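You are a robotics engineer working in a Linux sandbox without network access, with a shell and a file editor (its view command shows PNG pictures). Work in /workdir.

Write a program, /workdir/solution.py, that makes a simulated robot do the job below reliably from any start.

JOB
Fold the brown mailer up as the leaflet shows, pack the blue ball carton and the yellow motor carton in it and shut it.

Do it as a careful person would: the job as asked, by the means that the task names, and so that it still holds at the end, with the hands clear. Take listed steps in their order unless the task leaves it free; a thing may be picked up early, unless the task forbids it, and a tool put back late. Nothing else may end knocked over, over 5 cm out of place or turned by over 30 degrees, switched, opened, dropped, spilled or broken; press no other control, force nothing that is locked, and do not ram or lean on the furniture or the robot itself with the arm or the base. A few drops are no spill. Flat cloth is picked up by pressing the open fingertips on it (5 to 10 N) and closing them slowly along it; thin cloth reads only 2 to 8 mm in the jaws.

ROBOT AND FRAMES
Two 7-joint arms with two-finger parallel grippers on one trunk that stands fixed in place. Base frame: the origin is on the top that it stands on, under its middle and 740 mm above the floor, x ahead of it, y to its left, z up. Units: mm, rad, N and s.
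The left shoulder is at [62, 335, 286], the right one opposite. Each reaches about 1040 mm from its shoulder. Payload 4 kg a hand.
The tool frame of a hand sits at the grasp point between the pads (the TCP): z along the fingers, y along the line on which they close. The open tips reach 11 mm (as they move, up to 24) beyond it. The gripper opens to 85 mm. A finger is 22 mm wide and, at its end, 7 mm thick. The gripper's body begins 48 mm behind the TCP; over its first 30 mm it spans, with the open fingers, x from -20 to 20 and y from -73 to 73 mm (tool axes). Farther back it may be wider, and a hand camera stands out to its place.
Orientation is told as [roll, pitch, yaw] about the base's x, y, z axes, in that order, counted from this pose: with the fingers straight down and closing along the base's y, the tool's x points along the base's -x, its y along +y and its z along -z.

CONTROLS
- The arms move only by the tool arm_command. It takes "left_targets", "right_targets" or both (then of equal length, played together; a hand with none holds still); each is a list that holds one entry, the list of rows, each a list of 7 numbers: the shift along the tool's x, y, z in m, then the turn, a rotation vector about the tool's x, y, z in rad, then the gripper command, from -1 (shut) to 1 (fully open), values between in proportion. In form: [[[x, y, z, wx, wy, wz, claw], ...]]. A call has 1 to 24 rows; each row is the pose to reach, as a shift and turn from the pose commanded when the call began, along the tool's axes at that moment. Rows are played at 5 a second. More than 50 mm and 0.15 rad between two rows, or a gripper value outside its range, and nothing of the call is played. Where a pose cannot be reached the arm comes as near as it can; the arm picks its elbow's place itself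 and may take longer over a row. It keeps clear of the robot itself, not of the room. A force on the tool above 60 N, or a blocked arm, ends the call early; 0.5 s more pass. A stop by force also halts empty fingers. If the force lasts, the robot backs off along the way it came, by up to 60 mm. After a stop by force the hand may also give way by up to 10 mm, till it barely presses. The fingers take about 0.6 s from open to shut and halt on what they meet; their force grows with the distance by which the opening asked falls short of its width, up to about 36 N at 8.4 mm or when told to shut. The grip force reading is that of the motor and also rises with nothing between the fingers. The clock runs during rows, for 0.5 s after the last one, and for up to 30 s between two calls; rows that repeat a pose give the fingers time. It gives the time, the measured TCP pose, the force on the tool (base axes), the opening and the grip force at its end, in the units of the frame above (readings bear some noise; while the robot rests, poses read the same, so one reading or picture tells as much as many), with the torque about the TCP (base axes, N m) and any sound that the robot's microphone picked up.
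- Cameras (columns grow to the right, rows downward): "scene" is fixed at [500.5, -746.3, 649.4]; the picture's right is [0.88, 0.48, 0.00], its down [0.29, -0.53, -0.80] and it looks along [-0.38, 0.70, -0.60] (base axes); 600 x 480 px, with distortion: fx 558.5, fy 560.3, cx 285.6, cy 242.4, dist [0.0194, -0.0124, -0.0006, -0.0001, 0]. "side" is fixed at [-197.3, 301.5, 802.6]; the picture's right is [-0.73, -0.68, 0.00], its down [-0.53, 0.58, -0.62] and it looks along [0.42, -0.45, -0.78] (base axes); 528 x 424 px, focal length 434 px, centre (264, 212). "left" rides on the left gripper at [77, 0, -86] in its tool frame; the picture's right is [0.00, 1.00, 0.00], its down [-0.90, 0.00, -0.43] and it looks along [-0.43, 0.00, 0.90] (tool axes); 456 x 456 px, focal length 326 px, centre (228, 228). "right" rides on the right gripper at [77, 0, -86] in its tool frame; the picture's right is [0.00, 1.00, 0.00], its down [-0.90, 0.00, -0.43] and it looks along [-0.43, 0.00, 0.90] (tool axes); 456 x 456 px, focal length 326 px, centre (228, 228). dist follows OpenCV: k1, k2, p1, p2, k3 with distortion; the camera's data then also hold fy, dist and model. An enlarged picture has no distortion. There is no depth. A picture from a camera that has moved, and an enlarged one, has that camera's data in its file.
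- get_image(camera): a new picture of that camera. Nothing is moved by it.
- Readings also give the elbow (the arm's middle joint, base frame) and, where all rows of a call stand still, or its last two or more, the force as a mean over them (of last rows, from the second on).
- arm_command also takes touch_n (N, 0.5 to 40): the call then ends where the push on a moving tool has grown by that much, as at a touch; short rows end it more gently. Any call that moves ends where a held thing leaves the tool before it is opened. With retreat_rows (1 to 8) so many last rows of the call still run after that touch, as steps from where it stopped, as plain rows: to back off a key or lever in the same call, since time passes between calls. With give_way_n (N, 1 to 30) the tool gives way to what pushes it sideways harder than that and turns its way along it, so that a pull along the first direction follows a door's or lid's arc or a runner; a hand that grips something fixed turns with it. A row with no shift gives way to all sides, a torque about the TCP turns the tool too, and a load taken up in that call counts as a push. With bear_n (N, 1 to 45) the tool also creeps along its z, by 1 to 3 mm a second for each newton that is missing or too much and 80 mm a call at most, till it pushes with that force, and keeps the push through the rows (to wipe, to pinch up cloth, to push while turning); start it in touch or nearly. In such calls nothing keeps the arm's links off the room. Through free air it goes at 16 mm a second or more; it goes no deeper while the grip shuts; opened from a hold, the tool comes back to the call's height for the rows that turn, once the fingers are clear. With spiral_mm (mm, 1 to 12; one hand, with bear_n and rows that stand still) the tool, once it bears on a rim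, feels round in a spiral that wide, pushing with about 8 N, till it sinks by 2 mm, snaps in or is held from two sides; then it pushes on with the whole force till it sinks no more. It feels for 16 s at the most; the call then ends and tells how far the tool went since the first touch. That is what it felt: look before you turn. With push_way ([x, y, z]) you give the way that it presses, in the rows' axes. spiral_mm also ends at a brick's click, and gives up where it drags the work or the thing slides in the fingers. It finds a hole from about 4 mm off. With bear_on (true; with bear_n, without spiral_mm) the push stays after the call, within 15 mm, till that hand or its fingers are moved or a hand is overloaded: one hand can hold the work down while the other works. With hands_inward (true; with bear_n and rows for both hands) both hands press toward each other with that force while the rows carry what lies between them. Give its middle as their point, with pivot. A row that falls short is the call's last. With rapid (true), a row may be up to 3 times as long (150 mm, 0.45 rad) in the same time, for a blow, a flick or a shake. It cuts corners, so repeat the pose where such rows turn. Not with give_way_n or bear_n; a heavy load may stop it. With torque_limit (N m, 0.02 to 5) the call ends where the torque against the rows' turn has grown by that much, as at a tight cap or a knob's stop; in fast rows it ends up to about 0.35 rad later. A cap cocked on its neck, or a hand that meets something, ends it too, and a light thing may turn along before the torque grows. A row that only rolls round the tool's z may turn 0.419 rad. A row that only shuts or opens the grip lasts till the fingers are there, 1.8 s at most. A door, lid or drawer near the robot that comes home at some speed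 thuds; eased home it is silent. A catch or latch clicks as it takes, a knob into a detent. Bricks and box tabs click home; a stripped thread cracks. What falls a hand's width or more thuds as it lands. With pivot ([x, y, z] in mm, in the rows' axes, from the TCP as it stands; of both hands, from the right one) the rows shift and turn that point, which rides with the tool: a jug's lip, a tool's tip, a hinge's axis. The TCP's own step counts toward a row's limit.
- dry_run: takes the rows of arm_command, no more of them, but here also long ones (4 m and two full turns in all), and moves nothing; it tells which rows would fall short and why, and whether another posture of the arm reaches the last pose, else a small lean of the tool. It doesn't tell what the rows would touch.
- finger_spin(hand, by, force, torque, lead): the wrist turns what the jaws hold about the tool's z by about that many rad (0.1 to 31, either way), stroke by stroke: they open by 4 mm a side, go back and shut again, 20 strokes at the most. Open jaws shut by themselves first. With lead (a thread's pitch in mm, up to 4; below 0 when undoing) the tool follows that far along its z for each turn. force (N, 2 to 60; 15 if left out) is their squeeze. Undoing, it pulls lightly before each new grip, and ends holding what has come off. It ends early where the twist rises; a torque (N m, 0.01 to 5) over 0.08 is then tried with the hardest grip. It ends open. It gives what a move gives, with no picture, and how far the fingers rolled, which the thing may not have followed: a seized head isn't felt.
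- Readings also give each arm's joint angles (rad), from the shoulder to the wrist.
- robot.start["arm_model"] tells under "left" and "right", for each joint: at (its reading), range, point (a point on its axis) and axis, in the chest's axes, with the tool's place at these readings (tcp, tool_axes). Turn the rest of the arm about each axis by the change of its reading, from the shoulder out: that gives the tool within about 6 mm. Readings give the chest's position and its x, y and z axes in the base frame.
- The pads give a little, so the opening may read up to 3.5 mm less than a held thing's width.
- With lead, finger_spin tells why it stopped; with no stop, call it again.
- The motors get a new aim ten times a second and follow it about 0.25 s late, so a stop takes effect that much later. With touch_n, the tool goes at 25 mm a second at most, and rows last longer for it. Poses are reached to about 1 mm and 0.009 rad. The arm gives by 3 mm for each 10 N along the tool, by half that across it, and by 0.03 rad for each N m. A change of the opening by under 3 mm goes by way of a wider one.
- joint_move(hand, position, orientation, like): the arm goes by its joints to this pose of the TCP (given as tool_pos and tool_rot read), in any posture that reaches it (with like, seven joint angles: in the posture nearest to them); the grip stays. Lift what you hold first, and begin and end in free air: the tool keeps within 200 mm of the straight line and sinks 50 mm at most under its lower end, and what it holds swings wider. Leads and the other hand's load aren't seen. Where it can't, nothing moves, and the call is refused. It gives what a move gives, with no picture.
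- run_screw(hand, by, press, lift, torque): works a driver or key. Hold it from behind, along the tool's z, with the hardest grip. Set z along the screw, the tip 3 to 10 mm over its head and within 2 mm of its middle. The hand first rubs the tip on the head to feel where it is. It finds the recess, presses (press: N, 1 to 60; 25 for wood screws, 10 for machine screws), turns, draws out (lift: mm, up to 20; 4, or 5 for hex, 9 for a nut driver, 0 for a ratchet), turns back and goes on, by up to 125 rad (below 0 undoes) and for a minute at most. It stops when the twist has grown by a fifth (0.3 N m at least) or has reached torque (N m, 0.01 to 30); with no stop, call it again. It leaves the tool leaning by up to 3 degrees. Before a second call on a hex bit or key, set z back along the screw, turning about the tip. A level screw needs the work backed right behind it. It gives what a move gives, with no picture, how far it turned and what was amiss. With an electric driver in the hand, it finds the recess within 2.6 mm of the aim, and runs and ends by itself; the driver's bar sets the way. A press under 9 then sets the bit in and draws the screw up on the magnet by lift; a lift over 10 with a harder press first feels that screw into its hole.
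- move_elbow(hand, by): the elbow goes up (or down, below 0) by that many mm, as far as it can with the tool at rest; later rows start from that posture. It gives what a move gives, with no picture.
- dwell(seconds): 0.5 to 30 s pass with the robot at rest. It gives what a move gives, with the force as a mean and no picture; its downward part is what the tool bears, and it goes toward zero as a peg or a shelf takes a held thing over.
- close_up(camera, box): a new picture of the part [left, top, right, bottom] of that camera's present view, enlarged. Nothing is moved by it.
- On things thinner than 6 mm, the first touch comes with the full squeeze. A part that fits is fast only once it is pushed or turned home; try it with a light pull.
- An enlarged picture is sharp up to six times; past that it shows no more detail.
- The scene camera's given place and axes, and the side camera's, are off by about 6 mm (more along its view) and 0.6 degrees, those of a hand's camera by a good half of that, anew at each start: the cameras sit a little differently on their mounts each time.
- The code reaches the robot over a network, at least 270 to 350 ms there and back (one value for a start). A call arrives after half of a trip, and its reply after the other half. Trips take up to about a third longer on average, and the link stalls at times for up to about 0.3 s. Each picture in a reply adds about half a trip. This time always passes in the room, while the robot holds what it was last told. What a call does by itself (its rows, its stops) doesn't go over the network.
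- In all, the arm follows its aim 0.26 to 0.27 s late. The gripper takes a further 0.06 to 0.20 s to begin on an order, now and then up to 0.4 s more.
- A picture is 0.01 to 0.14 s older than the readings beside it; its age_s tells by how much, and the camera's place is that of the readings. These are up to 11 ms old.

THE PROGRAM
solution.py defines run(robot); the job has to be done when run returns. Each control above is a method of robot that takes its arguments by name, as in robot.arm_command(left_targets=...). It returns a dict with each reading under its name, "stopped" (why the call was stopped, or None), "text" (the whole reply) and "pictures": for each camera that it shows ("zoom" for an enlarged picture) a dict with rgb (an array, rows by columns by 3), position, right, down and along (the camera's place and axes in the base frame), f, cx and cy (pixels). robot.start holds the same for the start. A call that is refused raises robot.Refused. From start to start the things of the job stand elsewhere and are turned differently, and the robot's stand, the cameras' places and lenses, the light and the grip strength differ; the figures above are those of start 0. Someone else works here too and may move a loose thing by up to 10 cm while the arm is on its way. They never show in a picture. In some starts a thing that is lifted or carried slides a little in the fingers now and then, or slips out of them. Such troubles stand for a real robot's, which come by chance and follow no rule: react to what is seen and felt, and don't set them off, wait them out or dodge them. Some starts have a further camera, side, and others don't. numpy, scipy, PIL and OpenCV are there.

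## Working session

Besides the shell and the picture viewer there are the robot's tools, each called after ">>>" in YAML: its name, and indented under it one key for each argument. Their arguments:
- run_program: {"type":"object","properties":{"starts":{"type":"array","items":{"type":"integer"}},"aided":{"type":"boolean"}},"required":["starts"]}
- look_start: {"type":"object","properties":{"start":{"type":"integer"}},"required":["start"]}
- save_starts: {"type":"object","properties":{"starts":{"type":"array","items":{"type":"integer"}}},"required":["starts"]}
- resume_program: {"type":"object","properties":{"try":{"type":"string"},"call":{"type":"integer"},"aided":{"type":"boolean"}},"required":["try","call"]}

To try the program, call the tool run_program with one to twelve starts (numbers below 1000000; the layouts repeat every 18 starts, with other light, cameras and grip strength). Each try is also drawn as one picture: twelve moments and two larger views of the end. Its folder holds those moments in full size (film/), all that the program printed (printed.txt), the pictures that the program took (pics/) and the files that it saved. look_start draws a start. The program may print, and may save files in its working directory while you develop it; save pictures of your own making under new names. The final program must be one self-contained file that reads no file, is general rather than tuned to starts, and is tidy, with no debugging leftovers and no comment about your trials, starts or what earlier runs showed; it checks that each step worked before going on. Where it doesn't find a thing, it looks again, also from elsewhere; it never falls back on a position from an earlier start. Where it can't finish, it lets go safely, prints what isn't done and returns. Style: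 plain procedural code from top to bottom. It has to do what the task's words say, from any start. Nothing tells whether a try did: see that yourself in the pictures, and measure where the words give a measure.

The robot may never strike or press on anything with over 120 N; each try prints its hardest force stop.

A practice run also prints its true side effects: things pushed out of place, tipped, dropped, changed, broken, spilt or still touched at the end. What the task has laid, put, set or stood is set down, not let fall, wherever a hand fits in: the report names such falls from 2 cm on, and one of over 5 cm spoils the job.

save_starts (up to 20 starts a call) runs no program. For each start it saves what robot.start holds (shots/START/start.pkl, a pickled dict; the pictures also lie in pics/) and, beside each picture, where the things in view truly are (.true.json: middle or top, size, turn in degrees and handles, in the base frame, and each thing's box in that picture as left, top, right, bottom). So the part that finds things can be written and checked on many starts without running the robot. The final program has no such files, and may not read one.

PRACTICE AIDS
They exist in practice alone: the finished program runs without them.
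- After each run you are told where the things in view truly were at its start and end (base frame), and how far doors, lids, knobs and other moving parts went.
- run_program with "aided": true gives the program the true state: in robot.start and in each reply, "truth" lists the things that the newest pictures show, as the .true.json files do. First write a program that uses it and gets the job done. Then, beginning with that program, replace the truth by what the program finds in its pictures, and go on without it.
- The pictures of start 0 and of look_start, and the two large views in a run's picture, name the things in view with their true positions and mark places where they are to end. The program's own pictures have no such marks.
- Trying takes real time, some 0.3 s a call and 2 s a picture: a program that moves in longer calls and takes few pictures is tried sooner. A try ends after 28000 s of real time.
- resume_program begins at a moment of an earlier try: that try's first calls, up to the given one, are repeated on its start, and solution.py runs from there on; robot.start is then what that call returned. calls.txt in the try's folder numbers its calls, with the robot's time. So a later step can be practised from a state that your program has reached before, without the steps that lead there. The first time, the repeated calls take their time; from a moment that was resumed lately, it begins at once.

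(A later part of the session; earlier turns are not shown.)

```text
truly, at the start (base frame, mm): brown mailer middle [189.0, -193.0, 2.0], turned 37.0 degrees; blue ball carton middle [457.0, 121.0, 13.0], turned -57.0 degrees; brown mailer inside top [187.0, -190.0, 3.0], turned 37.0 degrees; yellow motor carton middle [517.0, 168.0, 14.0], turned -48.0 degrees; order tray middle [487.0, 144.0, 5.0], turned -52.0 degrees; brown mailer right inner wall middle [343.0, -79.0, 2.0], turned to -0.0 degrees (shut 90.0, open 0.0); brown mailer right front ear middle [330.0, -192.0, 2.0], turned to -0.0 degrees (shut 90.0, open 0.0); brown mailer right wall top middle [316.0, -99.0, 2.0], turned to -0.0 degrees (shut 90.0, open 0.0); brown mailer front wall middle [240.0, -261.0, 2.0], turned to -0.0 degrees (shut 90.0, open 0.0); brown mailer right back ear middle [231.0, -58.0, 2.0], turned to 0.0 degrees (shut 90.0, open 0.0); brown mailer right outer wall middle [289.0, -119.0, 2.0], turned to 0.0 degrees (shut 90.0, open 0.0); brown mailer right lid wing middle [173.0, 4.0, 2.0], turned to 0.0 degrees (shut 90.0, open 0.0); brown mailer left front ear middle [148.0, -328.0, 2.0], turned to -0.0 degrees (shut 90.0, open 0.0)
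truly, at the end (base frame, mm): brown mailer middle [321.0, 11.0, 2.0], turned 175.0 degrees; brown mailer front wall middle [326.0, 65.0, 32.0], turned to 89.1 degrees (shut 90.0, open 0.0); brown mailer tuck flap middle [325.0, 62.0, 31.0], turned to 88.3 degrees (shut 90.0, open 0.0); brown mailer lid middle [321.0, 11.0, 60.0], turned to 91.3 degrees (shut 90.0, open 0.0); brown mailer back wall middle [316.0, -42.0, 32.0], turned to 91.3 degrees (shut 90.0, open 0.0); brown mailer left wall top middle [410.0, 3.0, 63.0], turned to 84.1 degrees (shut 90.0, open 0.0); order tray middle [487.0, 144.0, 5.0], turned -52.0 degrees; brown mailer right wall top middle [231.0, 20.0, 63.0], turned to 87.7 degrees (shut 90.0, open 0.0); brown mailer left lid wing middle [399.0, 3.0, 38.0], turned to 98.1 degrees (shut 90.0, open 0.0); brown mailer left inner wall middle [407.0, 3.0, 33.0], turned to 95.2 degrees (shut 90.0, open 0.0); brown mailer left outer wall middle [414.0, 2.0, 32.0], turned to 89.6 degrees (shut 90.0, open 0.0); brown mailer right inner wall middle [235.0, 19.0, 33.0], turned to 91.6 degrees (shut 90.0, open 0.0); brown mailer right outer wall middle [228.0, 20.0, 32.0], turned to 89.5 degrees (shut 90.0, open 0.0)
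truly, parts that move: brown mailer right inner wall turns from 90 (shut) to 0 (open) degrees: -0 at the start, -0 to 106.4 on the way, 91.6 at the end; brown mailer right front ear turns from 90 (shut) to 0 (open) degrees: -0 at the start, -14.6 to 147.1 on the way, 89.5 at the end; brown mailer right wall top turns from 90 (shut) to 0 (open) degrees: -0 at the start, -0 to 98.9 on the way, 87.7 at the end; brown mailer front wall turns from 90 (shut) to 0 (open) degrees: -0 at the start, -0 to 141.9 on the way, 89.1 at the end; brown mailer right back ear turns from 90 (shut) to 0 (open) degrees: 0 at the start, -73.5 to 151 on the way, 89.5 at the end; brown mailer right outer wall turns from 90 (shut) to 0 (open) degrees: 0 at the start, 0 to 90.4 on the way, 89.5 at the end; brown mailer right lid wing turns from 90 (shut) to 0 (open) degrees: 0 at the start, 0 to 165.7 on the way, 97 at the end; brown mailer left front ear turns from 90 (shut) to 0 (open) degrees: -0 at the start, -14.6 to 146.6 on the way, 89.5 at the end
#35 t70 survey; #71 t168 raise_front; #128 t307 raise_back; #155 t370 fold_ears; #192 t458 fold_ears; #225 t537 roll_side; #269 t645 roll_side; #299 t694 pack; #328 t742 pack; #352 t802 fold_wing; #393 t890 fold_wing; #457 t1033 shut_lid; The mailer is folded, packed and shut.

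start 72: the program ran to its end; ended at 990 s after 447 calls; force stops 0; side effects: none; picture: runs/044_start72/film.png
truly, at the start (base frame, mm): brown mailer middle [229.0, -193.0, 2.0], turned 63.0 degrees; blue ball carton middle [104.0, 119.0, 13.0], turned 3.0 degrees; brown mailer inside top [225.0, -191.0, 3.0], turned 63.0 degrees; yellow motor carton middle [94.0, 195.0, 14.0], turned 12.0 degrees; brown mailer right inner wall middle [316.0, -23.0, 2.0], turned to -0.0 degrees (shut 90.0, open 0.0); brown mailer right wall top middle [301.0, -53.0, 2.0], turned to -0.0 degrees (shut 90.0, open 0.0); brown mailer left front ear middle [251.0, -332.0, 2.0], turned to -0.0 degrees (shut 90.0, open 0.0); brown mailer front wall middle [304.0, -232.0, 2.0], turned to -0.0 degrees (shut 90.0, open 0.0); brown mailer right outer wall middle [286.0, -83.0, 2.0], turned to 0.0 degrees (shut 90.0, open 0.0); brown mailer right front ear middle [355.0, -130.0, 2.0], turned to -0.0 degrees (shut 90.0, open 0.0); brown mailer right back ear middle [207.0, -54.0, 2.0], turned to 0.0 degrees (shut 90.0, open 0.0); brown mailer left outer wall middle [172.0, -303.0, 2.0], turned to 0.0 degrees (shut 90.0, open 0.0); brown mailer left wall top middle [157.0, -334.0, 2.0], turned to -0.0 degrees (shut 90.0, open 0.0); brown mailer left inner wall middle [142.0, -363.0, 2.0], turned to -0.0 degrees (shut 90.0, open 0.0)
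truly, at the end (base frame, mm): brown mailer left wall top middle [318.0, -185.0, 63.0], turned to 89.8 degrees (shut 90.0, open 0.0); brown mailer back wall middle [229.0, -241.0, 32.0], turned to 91.3 degrees (shut 90.0, open 0.0); brown mailer lid middle [228.0, -188.0, 60.0], turned to 91.3 degrees (shut 90.0, open 0.0); brown mailer left lid wing middle [306.0, -186.0, 38.0], turned to 99.1 degrees (shut 90.0, open 0.0); brown mailer left outer wall middle [321.0, -185.0, 32.0], turned to 89.5 degrees (shut 90.0, open 0.0); brown mailer left inner wall middle [314.0, -185.0, 33.0], turned to 89.5 degrees (shut 90.0, open 0.0); brown mailer right wall top middle [137.0, -190.0, 63.0], turned to 89.6 degrees (shut 90.0, open 0.0); brown mailer right lid wing middle [148.0, -190.0, 38.0], turned to 97.0 degrees (shut 90.0, open 0.0); brown mailer tuck flap middle [226.0, -136.0, 31.0], turned to 88.3 degrees (shut 90.0, open 0.0); brown mailer right inner wall middle [141.0, -190.0, 33.0], turned to 89.8 degrees (shut 90.0, open 0.0); brown mailer front wall middle [226.0, -133.0, 32.0], turned to 89.1 degrees (shut 90.0, open 0.0); brown mailer right outer wall middle [134.0, -190.0, 32.0], turned to 89.5 degrees (shut 90.0, open 0.0)
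truly, parts that move: brown mailer right inner wall turns from 90 (shut) to 0 (open) degrees: -0 at the start, -0 to 109 on the way, 89.8 at the end; brown mailer right wall top turns from 90 (shut) to 0 (open) degrees: -0 at the start, -0 to 98.1 on the way, 89.6 at the end; brown mailer left front ear turns from 90 (shut) to 0 (open) degrees: -0 at the start, -13.3 to 149.3 on the way, 89.5 at the end; brown mailer front wall turns from 90 (shut) to 0 (open) degrees: -0 at the start, -0 to 141.3 on the way, 89.1 at the end; brown mailer right outer wall turns from 90 (shut) to 0 (open) degrees: 0 at the start, -0.2 to 90.4 on the way, 89.5 at the end; brown mailer right front ear turns from 90 (shut) to 0 (open) degrees: -0 at the start, -13.3 to 135.9 on the way, 89.5 at the end; brown mailer right back ear turns from 90 (shut) to 0 (open) degrees: 0 at the start, -67.5 to 149.4 on the way, 89.4 at the end; brown mailer left outer wall turns from 90 (shut) to 0 (open) degrees: 0 at the start, -1.6 to 90.4 on the way, 89.5 at the end
#35 t64 survey; #58 t138 raise_front; #116 t275 raise_back; #143 t335 fold_ears; #178 t414 fold_ears; #212 t490 roll_side; #257 t590 roll_side; #287 t643 pack; #316 t705 pack; #341 t760 fold_wing; #382 t858 fold_wing; #445 t980 shut_lid; The mailer is folded, packed and shut.

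start 74: the program ran to its end; ended at 1036 s after 470 calls; force stops 0; side effects: none; picture: runs/044_start74/film.png
truly, at the start (base frame, mm): brown mailer middle [249.0, 201.0, 2.0], turned 85.0 degrees; blue ball carton middle [136.0, 632.0, 13.0], turned 135.0 degrees; brown mailer inside top [245.0, 201.0, 3.0], turned 85.0 degrees; yellow motor carton middle [87.0, 574.0, 14.0], turned 145.0 degrees; order tray middle [111.0, 603.0, 5.0], turned 140.0 degrees; brown mailer left front ear middle [321.0, 80.0, 2.0], turned to -0.0 degrees (shut 90.0, open 0.0); brown mailer left wall top middle [234.0, 44.0, 2.0], turned to -0.0 degrees (shut 90.0, open 0.0); brown mailer left inner wall middle [232.0, 10.0, 2.0], turned to -0.0 degrees (shut 90.0, open 0.0); brown mailer left outer wall middle [238.0, 77.0, 2.0], turned to 0.0 degrees (shut 90.0, open 0.0); brown mailer front wall middle [332.0, 193.0, 2.0], turned to -0.0 degrees (shut 90.0, open 0.0); brown mailer left back ear middle [156.0, 95.0, 2.0], turned to 0.0 degrees (shut 90.0, open 0.0); brown mailer back wall middle [164.0, 208.0, 2.0], turned to -0.0 degrees (shut 90.0, open 0.0); brown mailer right front ear middle [341.0, 307.0, 2.0], turned to -0.0 degrees (shut 90.0, open 0.0); brown mailer left lid wing middle [72.0, 112.0, 2.0], turned to 0.0 degrees (shut 90.0, open 0.0); brown mailer right outer wall middle [260.0, 324.0, 2.0], turned to 0.0 degrees (shut 90.0, open 0.0)
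truly, at the end (base frame, mm): brown mailer right wall top middle [246.0, -152.0, 63.0], turned to 86.3 degrees (shut 90.0, open 0.0); brown mailer right lid wing middle [243.0, -142.0, 38.0], turned to 94.8 degrees (shut 90.0, open 0.0); brown mailer right outer wall middle [247.0, -155.0, 32.0], turned to 89.6 degrees (shut 90.0, open 0.0); brown mailer right inner wall middle [244.0, -148.0, 33.0], turned to 93.0 degrees (shut 90.0, open 0.0); brown mailer lid middle [208.0, -70.0, 60.0], turned to 91.3 degrees (shut 90.0, open 0.0); brown mailer left wall top middle [170.0, 12.0, 63.0], turned to 87.9 degrees (shut 90.0, open 0.0); brown mailer back wall middle [256.0, -47.0, 32.0], turned to 91.3 degrees (shut 90.0, open 0.0); brown mailer left outer wall middle [169.0, 15.0, 32.0], turned to 89.5 degrees (shut 90.0, open 0.0); brown mailer left inner wall middle [172.0, 9.0, 33.0], turned to 91.4 degrees (shut 90.0, open 0.0); brown mailer tuck flap middle [161.0, -91.0, 31.0], turned to 88.3 degrees (shut 90.0, open 0.0); brown mailer front wall middle [159.0, -93.0, 32.0], turned to 89.1 degrees (shut 90.0, open 0.0)
truly, parts that move: brown mailer left front ear turns from 90 (shut) to 0 (open) degrees: -0 at the start, -12 to 142.5 on the way, 89.5 at the end; brown mailer left wall top turns from 90 (shut) to 0 (open) degrees: -0 at the start, -0 to 99.1 on the way, 87.9 at the end; brown mailer left inner wall turns from 90 (shut) to 0 (open) degrees: -0 at the start, -0 to 109.4 on the way, 91.4 at the end; brown mailer left outer wall turns from 90 (shut) to 0 (open) degrees: 0 at the start, 0 to 90.4 on the way, 89.5 at the end; brown mailer front wall turns from 90 (shut) to 0 (open) degrees: -0 at the start, -0 to 140.7 on the way, 89.1 at the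 end; brown mailer left back ear turns from 90 (shut) to 0 (open) degrees: 0 at the start, -72.2 to 152 on the way, 89.5 at the end; brown mailer back wall turns from 90 (shut) to 0 (open) degrees: -0 at the start, -0.6 to 160.7 on the way, 91.3 at the end; brown mailer right front ear turns from 90 (shut) to 0 (open) degrees: -0 at the start, -12 to 146.1 on the way, 89.5 at the end
#35 t72 survey; #59 t142 raise_front; #114 t266 raise_back; #152 t349 fold_ears; #184 t420 fold_ears; #217 t497 roll_side; #261 t604 roll_side; #300 t686 pack; #341 t757 pack; #365 t810 fold_wing; #406 t898 fold_wing; #467 t1026 shut_lid; The mailer is folded, packed and shut.

start 75: the program ran to its end; ended at 1060 s after 473 calls; force stops 0; side effects: none; picture: runs/044_start75/film.png
truly, at the start (base frame, mm): brown mailer middle [236.0, -146.0, 2.0], turned 106.0 degrees; blue ball carton middle [243.0, 179.0, 13.0], turned -34.0 degrees; brown mailer inside top [232.0, -147.0, 3.0], turned 106.0 degrees; yellow motor carton middle [279.0, 245.0, 14.0], turned -24.0 degrees; brown mailer left front ear middle [348.0, -232.0, 2.0], turned to -0.0 degrees (shut 90.0, open 0.0); brown mailer front wall middle [317.0, -122.0, 2.0], turned to -0.0 degrees (shut 90.0, open 0.0); order tray middle [261.0, 212.0, 5.0], turned -29.0 degrees; brown mailer left wall top middle [281.0, -297.0, 2.0], turned to -0.0 degrees (shut 90.0, open 0.0); brown mailer left outer wall middle [271.0, -265.0, 2.0], turned to 0.0 degrees (shut 90.0, open 0.0); brown mailer left inner wall middle [290.0, -329.0, 2.0], turned to -0.0 degrees (shut 90.0, open 0.0); brown mailer right front ear middle [284.0, -13.0, 2.0], turned to -0.0 degrees (shut 90.0, open 0.0); brown mailer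 left back ear middle [189.0, -278.0, 2.0], turned to 0.0 degrees (shut 90.0, open 0.0); brown mailer back wall middle [155.0, -170.0, 2.0], turned to -0.0 degrees (shut 90.0, open 0.0); brown mailer right outer wall middle [201.0, -27.0, 2.0], turned to 0.0 degrees (shut 90.0, open 0.0); brown mailer right inner wall middle [182.0, 37.0, 2.0], turned to -0.0 degrees (shut 90.0, open 0.0); brown mailer right wall top middle [192.0, 6.0, 2.0], turned to -0.0 degrees (shut 90.0, open 0.0)
truly, at the end (base frame, mm): brown mailer left wall top middle [333.0, -223.0, 63.0], turned to 87.1 degrees (shut 90.0, open 0.0); brown mailer left lid wing middle [323.0, -221.0, 38.0], turned to 94.6 degrees (shut 90.0, open 0.0); brown mailer left outer wall middle [336.0, -224.0, 32.0], turned to 89.5 degrees (shut 90.0, open 0.0); brown mailer left inner wall middle [329.0, -222.0, 33.0], turned to 92.2 degrees (shut 90.0, open 0.0); brown mailer lid middle [245.0, -202.0, 60.0], turned to 91.3 degrees (shut 90.0, open 0.0); brown mailer back wall middle [233.0, -254.0, 32.0], turned to 91.3 degrees (shut 90.0, open 0.0); order tray middle [261.0, 212.0, 5.0], turned -29.0 degrees; brown mailer right wall top middle [157.0, -182.0, 63.0], turned to 83.0 degrees (shut 90.0, open 0.0); brown mailer tuck flap middle [257.0, -152.0, 31.0], turned to 88.3 degrees (shut 90.0, open 0.0); brown mailer front wall middle [257.0, -149.0, 32.0], turned to 89.1 degrees (shut 90.0, open 0.0); brown mailer right inner wall middle [161.0, -182.0, 33.0], turned to 96.3 degrees (shut 90.0, open 0.0); brown mailer right outer wall middle [154.0, -181.0, 32.0], turned to 89.6 degrees (shut 90.0, open 0.0)
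truly, parts that move: brown mailer left front ear turns from 90 (shut) to 0 (open) degrees: -0 at the start, -10.4 to 145.1 on the way, 89.5 at the end; brown mailer front wall turns from 90 (shut) to 0 (open) degrees: -0 at the start, -0 to 139.9 on the way, 89.1 at the end; brown mailer left wall top turns from 90 (shut) to 0 (open) degrees: -0 at the start, -0 to 97.1 on the way, 87.1 at the end; brown mailer left outer wall turns from 90 (shut) to 0 (open) degrees: 0 at the start, -1.6 to 90.4 on the way, 89.5 at the end; brown mailer left inner wall turns from 90 (shut) to 0 (open) degrees: -0 at the start, -0 to 107.9 on the way, 92.2 at the end; brown mailer right front ear turns from 90 (shut) to 0 (open) degrees: -0 at the start, -10.4 to 142 on the way, 89.5 at the end; brown mailer left back ear turns from 90 (shut) to 0 (open) degrees: 0 at the start, -53.5 to 149.2 on the way, 89.4 at the end; brown mailer back wall turns from 90 (shut) to 0 (open) degrees: -0 at the start, -0.4 to 155.3 on the way, 91.3 at the end
#37 t70 survey; #62 t151 raise_front; #126 t299 raise_back; #153 t360 fold_ears; #192 t470 fold_ears; #226 t550 roll_side; #270 t652 roll_side; #301 t702 pack; #329 t757 pack; #368 t835 fold_wing; #410 t929 fold_wing; #471 t1051 shut_lid; The mailer is folded, packed and shut.

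start 77: the program ran to its end; ended at 1007 s after 487 calls; force stops 0; side effects: none; picture: runs/044_start77/film.png
truly, at the start (base frame, mm): brown mailer middle [230.0, 211.0, 2.0], turned 99.0 degrees; blue ball carton middle [182.0, 597.0, 13.0], turned 117.0 degrees; brown mailer inside top [226.0, 211.0, 3.0], turned 99.0 degrees; yellow motor carton middle [118.0, 557.0, 14.0], turned 126.0 degrees; order tray middle [150.0, 577.0, 5.0], turned 122.0 degrees; brown mailer left front ear middle [330.0, 112.0, 2.0], turned to -0.0 degrees (shut 90.0, open 0.0); brown mailer left inner wall middle [261.0, 23.0, 2.0], turned to -0.0 degrees (shut 90.0, open 0.0); brown mailer left wall top middle [255.0, 55.0, 2.0], turned to -0.0 degrees (shut 90.0, open 0.0); brown mailer left outer wall middle [250.0, 89.0, 2.0], turned to 0.0 degrees (shut 90.0, open 0.0); brown mailer front wall middle [313.0, 225.0, 2.0], turned to -0.0 degrees (shut 90.0, open 0.0); brown mailer left back ear middle [166.0, 86.0, 2.0], turned to 0.0 degrees (shut 90.0, open 0.0); brown mailer back wall middle [146.0, 198.0, 2.0], turned to -0.0 degrees (shut 90.0, open 0.0); brown mailer right inner wall middle [199.0, 400.0, 2.0], turned to -0.0 degrees (shut 90.0, open 0.0); brown mailer left lid wing middle [81.0, 81.0, 2.0], turned to 0.0 degrees (shut 90.0, open 0.0); brown mailer right wall top middle [204.0, 367.0, 2.0], turned to -0.0 degrees (shut 90.0, open 0.0); brown mailer right front ear middle [293.0, 337.0, 2.0], turned to -0.0 degrees (shut 90.0, open 0.0)
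truly, at the end (base frame, mm): brown mailer right wall top middle [341.0, 194.0, 63.0], turned to 87.7 degrees (shut 90.0, open 0.0); brown mailer back wall middle [244.0, 234.0, 32.0], turned to 91.3 degrees (shut 90.0, open 0.0); brown mailer right lid wing middle [330.0, 193.0, 38.0], turned to 97.2 degrees (shut 90.0, open 0.0); brown mailer lid middle [252.0, 181.0, 60.0], turned to 91.3 degrees (shut 90.0, open 0.0); brown mailer right outer wall middle [344.0, 194.0, 32.0], turned to 89.5 degrees (shut 90.0, open 0.0); brown mailer right inner wall middle [337.0, 193.0, 33.0], turned to 91.6 degrees (shut 90.0, open 0.0); brown mailer left wall top middle [162.0, 168.0, 62.0], turned to 93.4 degrees (shut 90.0, open 0.0); brown mailer front wall middle [259.0, 127.0, 32.0], turned to 89.1 degrees (shut 90.0, open 0.0); order tray middle [150.0, 577.0, 5.0], turned 122.0 degrees; brown mailer left inner wall middle [166.0, 169.0, 32.0], turned to 86.0 degrees (shut 90.0, open 0.0); brown mailer left outer wall middle [159.0, 168.0, 32.0], turned to 89.6 degrees (shut 90.0, open 0.0)
truly, parts that move: brown mailer left front ear turns from 90 (shut) to 0 (open) degrees: -0 at the start, -10.8 to 145.3 on the way, 89.5 at the end; brown mailer left inner wall turns from 90 (shut) to 0 (open) degrees: -0 at the start, -0 to 99.1 on the way, 86 at the end; brown mailer left wall top turns from 90 (shut) to 0 (open) degrees: -0 at the start, -0 to 98.9 on the way, 93.4 at the end; brown mailer left outer wall turns from 90 (shut) to 0 (open) degrees: 0 at the start, -0.2 to 90.4 on the way, 89.6 at the end; brown mailer front wall turns from 90 (shut) to 0 (open) degrees: -0 at the start, -0 to 140.1 on the way, 89.1 at the end; brown mailer left back ear turns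 from 90 (shut) to 0 (open) degrees: 0 at the start, -58.7 to 149.1 on the way, 89.4 at the end; brown mailer back wall turns from 90 (shut) to 0 (open) degrees: -0 at the start, -0.3 to 156.9 on the way, 91.3 at the end; brown mailer right inner wall turns from 90 (shut) to 0 (open) degrees: -0 at the start, -0 to 109 on the way, 91.6 at the end
#36 t73 survey; #60 t141 raise_front; #124 t284 raise_back; #151 t345 fold_ears; #187 t416 fold_ears; #233 t515 roll_side; #281 t605 roll_side; #314 t664 pack; #343 t714 pack; #385 t803 fold_wing; #426 t888 fold_wing; #485 t998 shut_lid; The mailer is folded, packed and shut.

start 82: the program ran to its end; ended at 1110 s after 489 calls; force stops 0; side effects: none; picture: runs/044_start82/film.png
truly, at the start (base frame, mm): brown mailer middle [275.0, 163.0, 2.0], turned 73.0 degrees; blue ball carton middle [192.0, 583.0, 13.0], turned 113.0 degrees; brown mailer inside top [271.0, 164.0, 3.0], turned 73.0 degrees; yellow motor carton middle [125.0, 547.0, 14.0], turned 123.0 degrees; order tray middle [158.0, 565.0, 5.0], turned 118.0 degrees; brown mailer left front ear middle [320.0, 30.0, 2.0], turned to -0.0 degrees (shut 90.0, open 0.0); brown mailer front wall middle [355.0, 138.0, 2.0], turned to -0.0 degrees (shut 90.0, open 0.0); brown mailer left outer wall middle [238.0, 45.0, 2.0], turned to 0.0 degrees (shut 90.0, open 0.0); brown mailer left wall top middle [228.0, 12.0, 2.0], turned to -0.0 degrees (shut 90.0, open 0.0); brown mailer left inner wall middle [218.0, -19.0, 2.0], turned to -0.0 degrees (shut 90.0, open 0.0); brown mailer right front ear middle [388.0, 247.0, 2.0], turned to -0.0 degrees (shut 90.0, open 0.0); brown mailer left back ear middle [162.0, 79.0, 2.0], turned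 to 0.0 degrees (shut 90.0, open 0.0); brown mailer back wall middle [194.0, 188.0, 2.0], turned to -0.0 degrees (shut 90.0, open 0.0); brown mailer right outer wall middle [312.0, 281.0, 2.0], turned to 0.0 degrees (shut 90.0, open 0.0); brown mailer right wall top middle [322.0, 314.0, 2.0], turned to -0.0 degrees (shut 90.0, open 0.0); brown mailer right back ear middle [229.0, 296.0, 2.0], turned to 0.0 degrees (shut 90.0, open 0.0)
truly, at the end (base frame, mm): brown mailer middle [313.0, 237.0, 2.0], turned 103.0 degrees; order tray middle [158.0, 565.0, 5.0], turned 118.0 degrees; brown mailer left wall top middle [333.0, 149.0, 62.0], turned to 92.1 degrees (shut 90.0, open 0.0); brown mailer right wall top middle [292.0, 325.0, 63.0], turned to 88.2 degrees (shut 90.0, open 0.0); brown mailer left outer wall middle [334.0, 146.0, 32.0], turned to 89.6 degrees (shut 90.0, open 0.0); brown mailer left inner wall middle [332.0, 153.0, 32.0], turned to 87.3 degrees (shut 90.0, open 0.0); brown mailer left lid wing middle [329.0, 161.0, 38.0], turned to 99.5 degrees (shut 90.0, open 0.0); brown mailer right outer wall middle [292.0, 328.0, 32.0], turned to 89.5 degrees (shut 90.0, open 0.0); brown mailer right inner wall middle [293.0, 321.0, 33.0], turned to 91.1 degrees (shut 90.0, open 0.0); brown mailer right lid wing middle [294.0, 315.0, 38.0], turned to 96.4 degrees (shut 90.0, open 0.0)
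truly, parts that move: brown mailer left front ear turns from 90 (shut) to 0 (open) degrees: -0 at the start, -13.2 to 143.7 on the way, 89.5 at the end; brown mailer front wall turns from 90 (shut) to 0 (open) degrees: -0 at the start, -0 to 141.3 on the way, 89.1 at the end; brown mailer left outer wall turns from 90 (shut) to 0 (open) degrees: 0 at the start, -0.1 to 90.4 on the way, 89.6 at the end; brown mailer left wall top turns from 90 (shut) to 0 (open) degrees: -0 at the start, -0.1 to 99.4 on the way, 92.1 at the end; brown mailer left inner wall turns from 90 (shut) to 0 (open) degrees: -0 at the start, -0.1 to 108.9 on the way, 87.3 at the end; brown mailer right front ear turns from 90 (shut) to 0 (open) degrees: -0 at the start, -13.2 to 141.1 on the way, 89.5 at the end; brown mailer left back ear turns from 90 (shut) to 0 (open) degrees: 0 at the start, -63.9 to 145.3 on the way, 89.4 at the end; brown mailer back wall turns from 90 (shut) to 0 (open) degrees: -0 at the start, -0.3 to 158.5 on the way, 91.3 at the end
#36 t75 survey; Trying again, since a fold has sprung back.
#96 t245 raise_front; #147 t369 raise_back; #174 t432 fold_ears; #207 t507 fold_ears; #244 t600 roll_side; #287 t696 roll_side; #316 t749 pack; Trying again, since the left hand did not get through (stopped in row 1 (left hand): the held thing left the tool; the commanded pose is now the measured one).
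#378 t856 pack; #403 t905 fold_wing; #442 t990 fold_wing; #487 t1096 shut_lid; The mailer is folded, packed and shut.

start 86: the program ran to its end; ended at 1038 s after 469 calls; force stops 0; side effects: none; picture: runs/044_start86/film.png
truly, at the start (base frame, mm): brown mailer middle [219.0, -203.0, 2.0], turned 96.0 degrees; blue ball carton middle [115.0, 135.0, 13.0], turned -2.0 degrees; brown mailer inside top [215.0, -203.0, 3.0], turned 96.0 degrees; yellow motor carton middle [112.0, 211.0, 14.0], turned 7.0 degrees; brown mailer left front ear middle [312.0, -308.0, 2.0], turned to -0.0 degrees (shut 90.0, open 0.0); brown mailer front wall middle [302.0, -194.0, 2.0], turned to -0.0 degrees (shut 90.0, open 0.0); brown mailer left outer wall middle [231.0, -326.0, 2.0], turned to 0.0 degrees (shut 90.0, open 0.0); brown mailer left wall top middle [234.0, -360.0, 2.0], turned to -0.0 degrees (shut 90.0, open 0.0); brown mailer left inner wall middle [237.0, -393.0, 2.0], turned to -0.0 degrees (shut 90.0, open 0.0); brown mailer right front ear middle [290.0, -81.0, 2.0], turned to -0.0 degrees (shut 90.0, open 0.0); brown mailer left back ear middle [147.0, -324.0, 2.0], turned to 0.0 degrees (shut 90.0, open 0.0); brown mailer back wall middle [134.0, -211.0, 2.0], turned to -0.0 degrees (shut 90.0, open 0.0); brown mailer right outer wall middle [206.0, -79.0, 2.0], turned to 0.0 degrees (shut 90.0, open 0.0); brown mailer right wall top middle [203.0, -46.0, 2.0], turned to -0.0 degrees (shut 90.0, open 0.0); brown mailer right back ear middle [125.0, -98.0, 2.0], turned to 0.0 degrees (shut 90.0, open 0.0); brown mailer right inner wall middle [200.0, -13.0, 2.0], turned to -0.0 degrees (shut 90.0, open 0.0)
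truly, at the end (base frame, mm): brown mailer middle [247.0, -170.0, 2.0], turned 172.0 degrees; brown mailer left wall top middle [337.0, -182.0, 63.0], turned to 88.3 degrees (shut 90.0, open 0.0); brown mailer back wall middle [240.0, -223.0, 32.0], turned to 91.3 degrees (shut 90.0, open 0.0); brown mailer left lid wing middle [325.0, -181.0, 38.0], turned to 99.3 degrees (shut 90.0, open 0.0); brown mailer lid middle [247.0, -170.0, 60.0], turned to 91.3 degrees (shut 90.0, open 0.0); brown mailer left outer wall middle [340.0, -183.0, 32.0], turned to 89.5 degrees (shut 90.0, open 0.0); brown mailer left inner wall middle [333.0, -182.0, 33.0], turned to 91.0 degrees (shut 90.0, open 0.0); brown mailer right wall top middle [158.0, -157.0, 63.0], turned to 89.4 degrees (shut 90.0, open 0.0); brown mailer front wall middle [255.0, -116.0, 32.0], turned to 89.1 degrees (shut 90.0, open 0.0); brown mailer tuck flap middle [254.0, -119.0, 31.0], turned to 88.3 degrees (shut 90.0, open 0.0); brown mailer right lid wing middle [169.0, -160.0, 38.0], turned to 98.9 degrees (shut 90.0, open 0.0); brown mailer right inner wall middle [162.0, -158.0, 33.0], turned to 90.0 degrees (shut 90.0, open 0.0); brown mailer right outer wall middle [155.0, -157.0, 32.0], turned to 89.5 degrees (shut 90.0, open 0.0)
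truly, parts that move: brown mailer left front ear turns from 90 (shut) to 0 (open) degrees: -0 at the start, -9.2 to 147.1 on the way, 89.5 at the end; brown mailer front wall turns from 90 (shut) to 0 (open) degrees: -0 at the start, -0 to 139.3 on the way, 89.1 at the end; brown mailer left outer wall turns from 90 (shut) to 0 (open) degrees: 0 at the start, -1.5 to 90.4 on the way, 89.5 at the end; brown mailer left wall top turns from 90 (shut) to 0 (open) degrees: -0 at the start, -0.1 to 98.6 on the way, 88.3 at the end; brown mailer left inner wall turns from 90 (shut) to 0 (open) degrees: -0 at the start, -0.1 to 103.8 on the way, 91 at the end; brown mailer right front ear turns from 90 (shut) to 0 (open) degrees: -0 at the start, -9.2 to 143.2 on the way, 89.5 at the end; brown mailer left back ear turns from 90 (shut) to 0 (open) degrees: 0 at the start, -56.1 to 147.8 on the way, 89.5 at the end; brown mailer back wall turns from 90 (shut) to 0 (open) degrees: -0 at the start, -0.4 to 156.1 on the way, 91.3 at the end
#35 t68 survey; #60 t151 raise_front; #111 t276 raise_back; #137 t338 fold_ears; #174 t415 fold_ears; #221 t524 roll_side; #267 t612 roll_side; #296 t665 pack; #327 t722 pack; #365 t806 fold_wing; #405 t889 fold_wing; #467 t1026 shut_lid; The mailer is folded, packed and shut.

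start 87: the program ran to its end; ended at 1350 s after 610 calls; force stops 0; side effects: none; picture: runs/044_start87/film.png
truly, at the start (base frame, mm): brown mailer middle [48.0, -158.0, 2.0], turned -92.0 degrees; blue ball carton middle [262.0, -527.0, 13.0], turned 5.0 degrees; brown mailer inside top [52.0, -158.0, 3.0], turned -92.0 degrees; yellow motor carton middle [249.0, -452.0, 14.0], turned 14.0 degrees; mailer leaflet middle [454.0, -243.0, 133.0], turned -92.0 degrees; order tray middle [256.0, -490.0, 5.0], turned 10.0 degrees; brown mailer tuck flap middle [294.0, -167.0, 2.0], turned to -0.0 degrees (shut 90.0, open 0.0)
truly, at the end (base frame, mm): brown mailer middle [351.0, 250.0, 2.0], turned 131.0 degrees; mailer leaflet middle [454.0, -243.0, 133.0], turned -92.0 degrees; brown mailer right wall top middle [292.0, 319.0, 62.0], turned to 93.5 degrees (shut 90.0, open 0.0); brown mailer front wall middle [392.0, 286.0, 32.0], turned to 89.1 degrees (shut 90.0, open 0.0); brown mailer tuck flap middle [389.0, 284.0, 31.0], turned to 88.3 degrees (shut 90.0, open 0.0); brown mailer lid middle [350.0, 250.0, 60.0], turned to 91.3 degrees (shut 90.0, open 0.0); brown mailer right lid wing middle [298.0, 310.0, 38.0], turned to 96.6 degrees (shut 90.0, open 0.0); brown mailer right inner wall middle [294.0, 316.0, 32.0], turned to 85.8 degrees (shut 90.0, open 0.0); brown mailer right outer wall middle [289.0, 321.0, 32.0], turned to 89.6 degrees (shut 90.0, open 0.0); brown mailer left wall top middle [410.0, 182.0, 62.0], turned to 92.6 degrees (shut 90.0, open 0.0); brown mailer left inner wall middle [407.0, 185.0, 32.0], turned to 86.8 degrees (shut 90.0, open 0.0); brown mailer left outer wall middle [412.0, 180.0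, 32.0], turned to 89.6 degrees (shut 90.0, open 0.0); brown mailer back wall middle [310.0, 216.0, 32.0], turned to 91.3 degrees (shut 90.0, open 0.0)
truly, parts that move: brown mailer tuck flap turns from 90 (shut) to 0 (open) degrees: -0 at the start, -0.2 to 110.9 on the way, 88.3 at the end; brown mailer back wall turns from 90 (shut) to 0 (open) degrees: -0 at the start, -0.5 to 158.9 on the way, 91.3 at the end; brown mailer left back ear turns from 90 (shut) to 0 (open) degrees: 0 at the start, -65.6 to 148.8 on the way, 89.5 at the end; brown mailer lid turns from 90 (shut) to 0 (open) degrees: -0 at the start, -4.6 to 91.3 on the way, 91.3 at the end; brown mailer left lid wing turns from 90 (shut) to 0 (open) degrees: 0 at the start, 0 to 165.8 on the way, 96.7 at the end; brown mailer left outer wall turns from 90 (shut) to 0 (open) degrees: 0 at the start, -0.2 to 90.5 on the way, 89.6 at the end; brown mailer left wall top turns from 90 (shut) to 0 (open) degrees: -0 at the start, -0 to 99.9 on the way, 92.6 at the end; brown mailer right back ear turns from 90 (shut) to 0 (open) degrees: 0 at the start, -65.6 to 149.6 on the way, 89.5 at the end
#36 t77 survey; #91 t208 raise_front; #179 t422 raise_back; MISS; #207 t486 fold_ears; #239 t551 fold_ears; #295 t678 roll_side; #335 t762 roll_side; Trying again, since the right hand did not get through (stopped in row 1 (right hand): the held thing left the tool; the commanded pose is now the measured one).
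#426 t944 pack; #465 t1022 pack; #507 t1109 fold_wing; #547 t1192 fold_wing; #608 t1334 shut_lid; The mailer is folded, packed and shut.

start 81: the program ran to its end; ended at 1296 s after 583 calls; force stops 0; side effects: none; picture: runs/044_start81/film.png
truly, at the start (base frame, mm): brown mailer middle [148.0, 158.0, 2.0], turned 51.0 degrees; blue ball carton middle [97.0, 605.0, 13.0], turned -146.0 degrees; brown mailer inside top [145.0, 160.0, 3.0], turned 51.0 degrees; yellow motor carton middle [144.0, 546.0, 14.0], turned -137.0 degrees; order tray middle [120.0, 576.0, 5.0], turned -142.0 degrees; brown mailer front wall middle [214.0, 105.0, 2.0], turned to -0.0 degrees (shut 90.0, open 0.0); brown mailer right front ear middle [285.0, 194.0, 2.0], turned to -0.0 degrees (shut 90.0, open 0.0); brown mailer left front ear middle [142.0, 17.0, 2.0], turned to -0.0 degrees (shut 90.0, open 0.0); brown mailer right outer wall middle [226.0, 254.0, 2.0], turned to 0.0 degrees (shut 90.0, open 0.0); brown mailer right wall top middle [248.0, 281.0, 2.0], turned to -0.0 degrees (shut 90.0, open 0.0); brown mailer left outer wall middle [71.0, 61.0, 2.0], turned to 0.0 degrees (shut 90.0, open 0.0); brown mailer right inner wall middle [268.0, 307.0, 2.0], turned to -0.0 degrees (shut 90.0, open 0.0)
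truly, at the end (base frame, mm): brown mailer left wall top middle [292.0, -185.0, 63.0], turned to 85.7 degrees (shut 90.0, open 0.0); brown mailer left lid wing middle [280.0, -185.0, 38.0], turned to 98.6 degrees (shut 90.0, open 0.0); brown mailer left outer wall middle [295.0, -185.0, 32.0], turned to 89.6 degrees (shut 90.0, open 0.0); brown mailer left inner wall middle [288.0, -185.0, 33.0], turned to 93.6 degrees (shut 90.0, open 0.0); brown mailer lid middle [202.0, -184.0, 60.0], turned to 91.1 degrees (shut 90.0, open 0.0); brown mailer back wall middle [201.0, -237.0, 32.0], turned to 91.3 degrees (shut 90.0, open 0.0); brown mailer tuck flap middle [202.0, -132.0, 31.0], turned to 88.5 degrees (shut 90.0, open 0.0); brown mailer front wall middle [202.0, -129.0, 32.0], turned to 89.1 degrees (shut 90.0, open 0.0); brown mailer right wall top middle [111.0, -182.0, 62.0], turned to 92.5 degrees (shut 90.0, open 0.0); brown mailer right inner wall middle [115.0, -182.0, 32.0], turned to 86.8 degrees (shut 90.0, open 0.0); brown mailer right outer wall middle [108.0, -182.0, 32.0], turned to 89.6 degrees (shut 90.0, open 0.0)
truly, parts that move: brown mailer front wall turns from 90 (shut) to 0 (open) degrees: -0 at the start, -0 to 137.2 on the way, 89.1 at the end; brown mailer right front ear turns from 90 (shut) to 0 (open) degrees: -0 at the start, -4.8 to 139 on the way, 89.5 at the end; brown mailer left front ear turns from 90 (shut) to 0 (open) degrees: -0 at the start, -4.8 to 146.7 on the way, 89.5 at the end; brown mailer right outer wall turns from 90 (shut) to 0 (open) degrees: 0 at the start, -0.2 to 90.4 on the way, 89.6 at the end; brown mailer right wall top turns from 90 (shut) to 0 (open) degrees: -0 at the start, -0.1 to 99.2 on the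 way, 92.5 at the end; brown mailer left outer wall turns from 90 (shut) to 0 (open) degrees: 0 at the start, -1.6 to 90.4 on the way, 89.6 at the end; brown mailer right inner wall turns from 90 (shut) to 0 (open) degrees: -0 at the start, -0.1 to 108.4 on the way, 86.8 at the end; brown mailer back wall turns from 90 (shut) to 0 (open) degrees: -0 at the start, -0.4 to 160.3 on the way, 91.3 at the end
#35 t72 survey; Trying again, since a fold has sprung back.
#107 t280 raise_front; #182 t453 raise_back; #211 t520 fold_ears; Trying again, since the right hand did not get through.
#255 t606 fold_ears; #308 t740 roll_side; #351 t828 roll_side; #404 t919 pack; #438 t979 pack; #479 t1073 fold_wing; #519 t1164 fold_wing; #581 t1287 shut_lid; The mailer is folded, packed and shut.
```

```bash
cd /workdir; ls; ls runs | tail -30; wc -l src/*.py
```

```text
__pycache__
dev
pics
runs
shots
solution.py
src
start0
041_start47
041_start48
041_start49
041_start51
041_start52
042_start55
042_start58
042_start60
042_start61
042_start62
042_start63
042_start65
042_start66
042_start67
042_start69
042_start70
042_start71
043_start58
044_start72
044_start74
044_start75
044_start76
044_start77
044_start78
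044_start81
044_start82
044_start83
044_start85
044_start86
044_start87
  210 src/a_base.py
  123 src/b_motion.py
  358 src/c_plan.py
  163 src/d1_views.py
  185 src/d2_fit.py
  184 src/d3_look.py
  185 src/e_hold.py
  354 src/f_steps.py
  140 src/g_pack.py
   70 src/h_run.py
 1972 total
```

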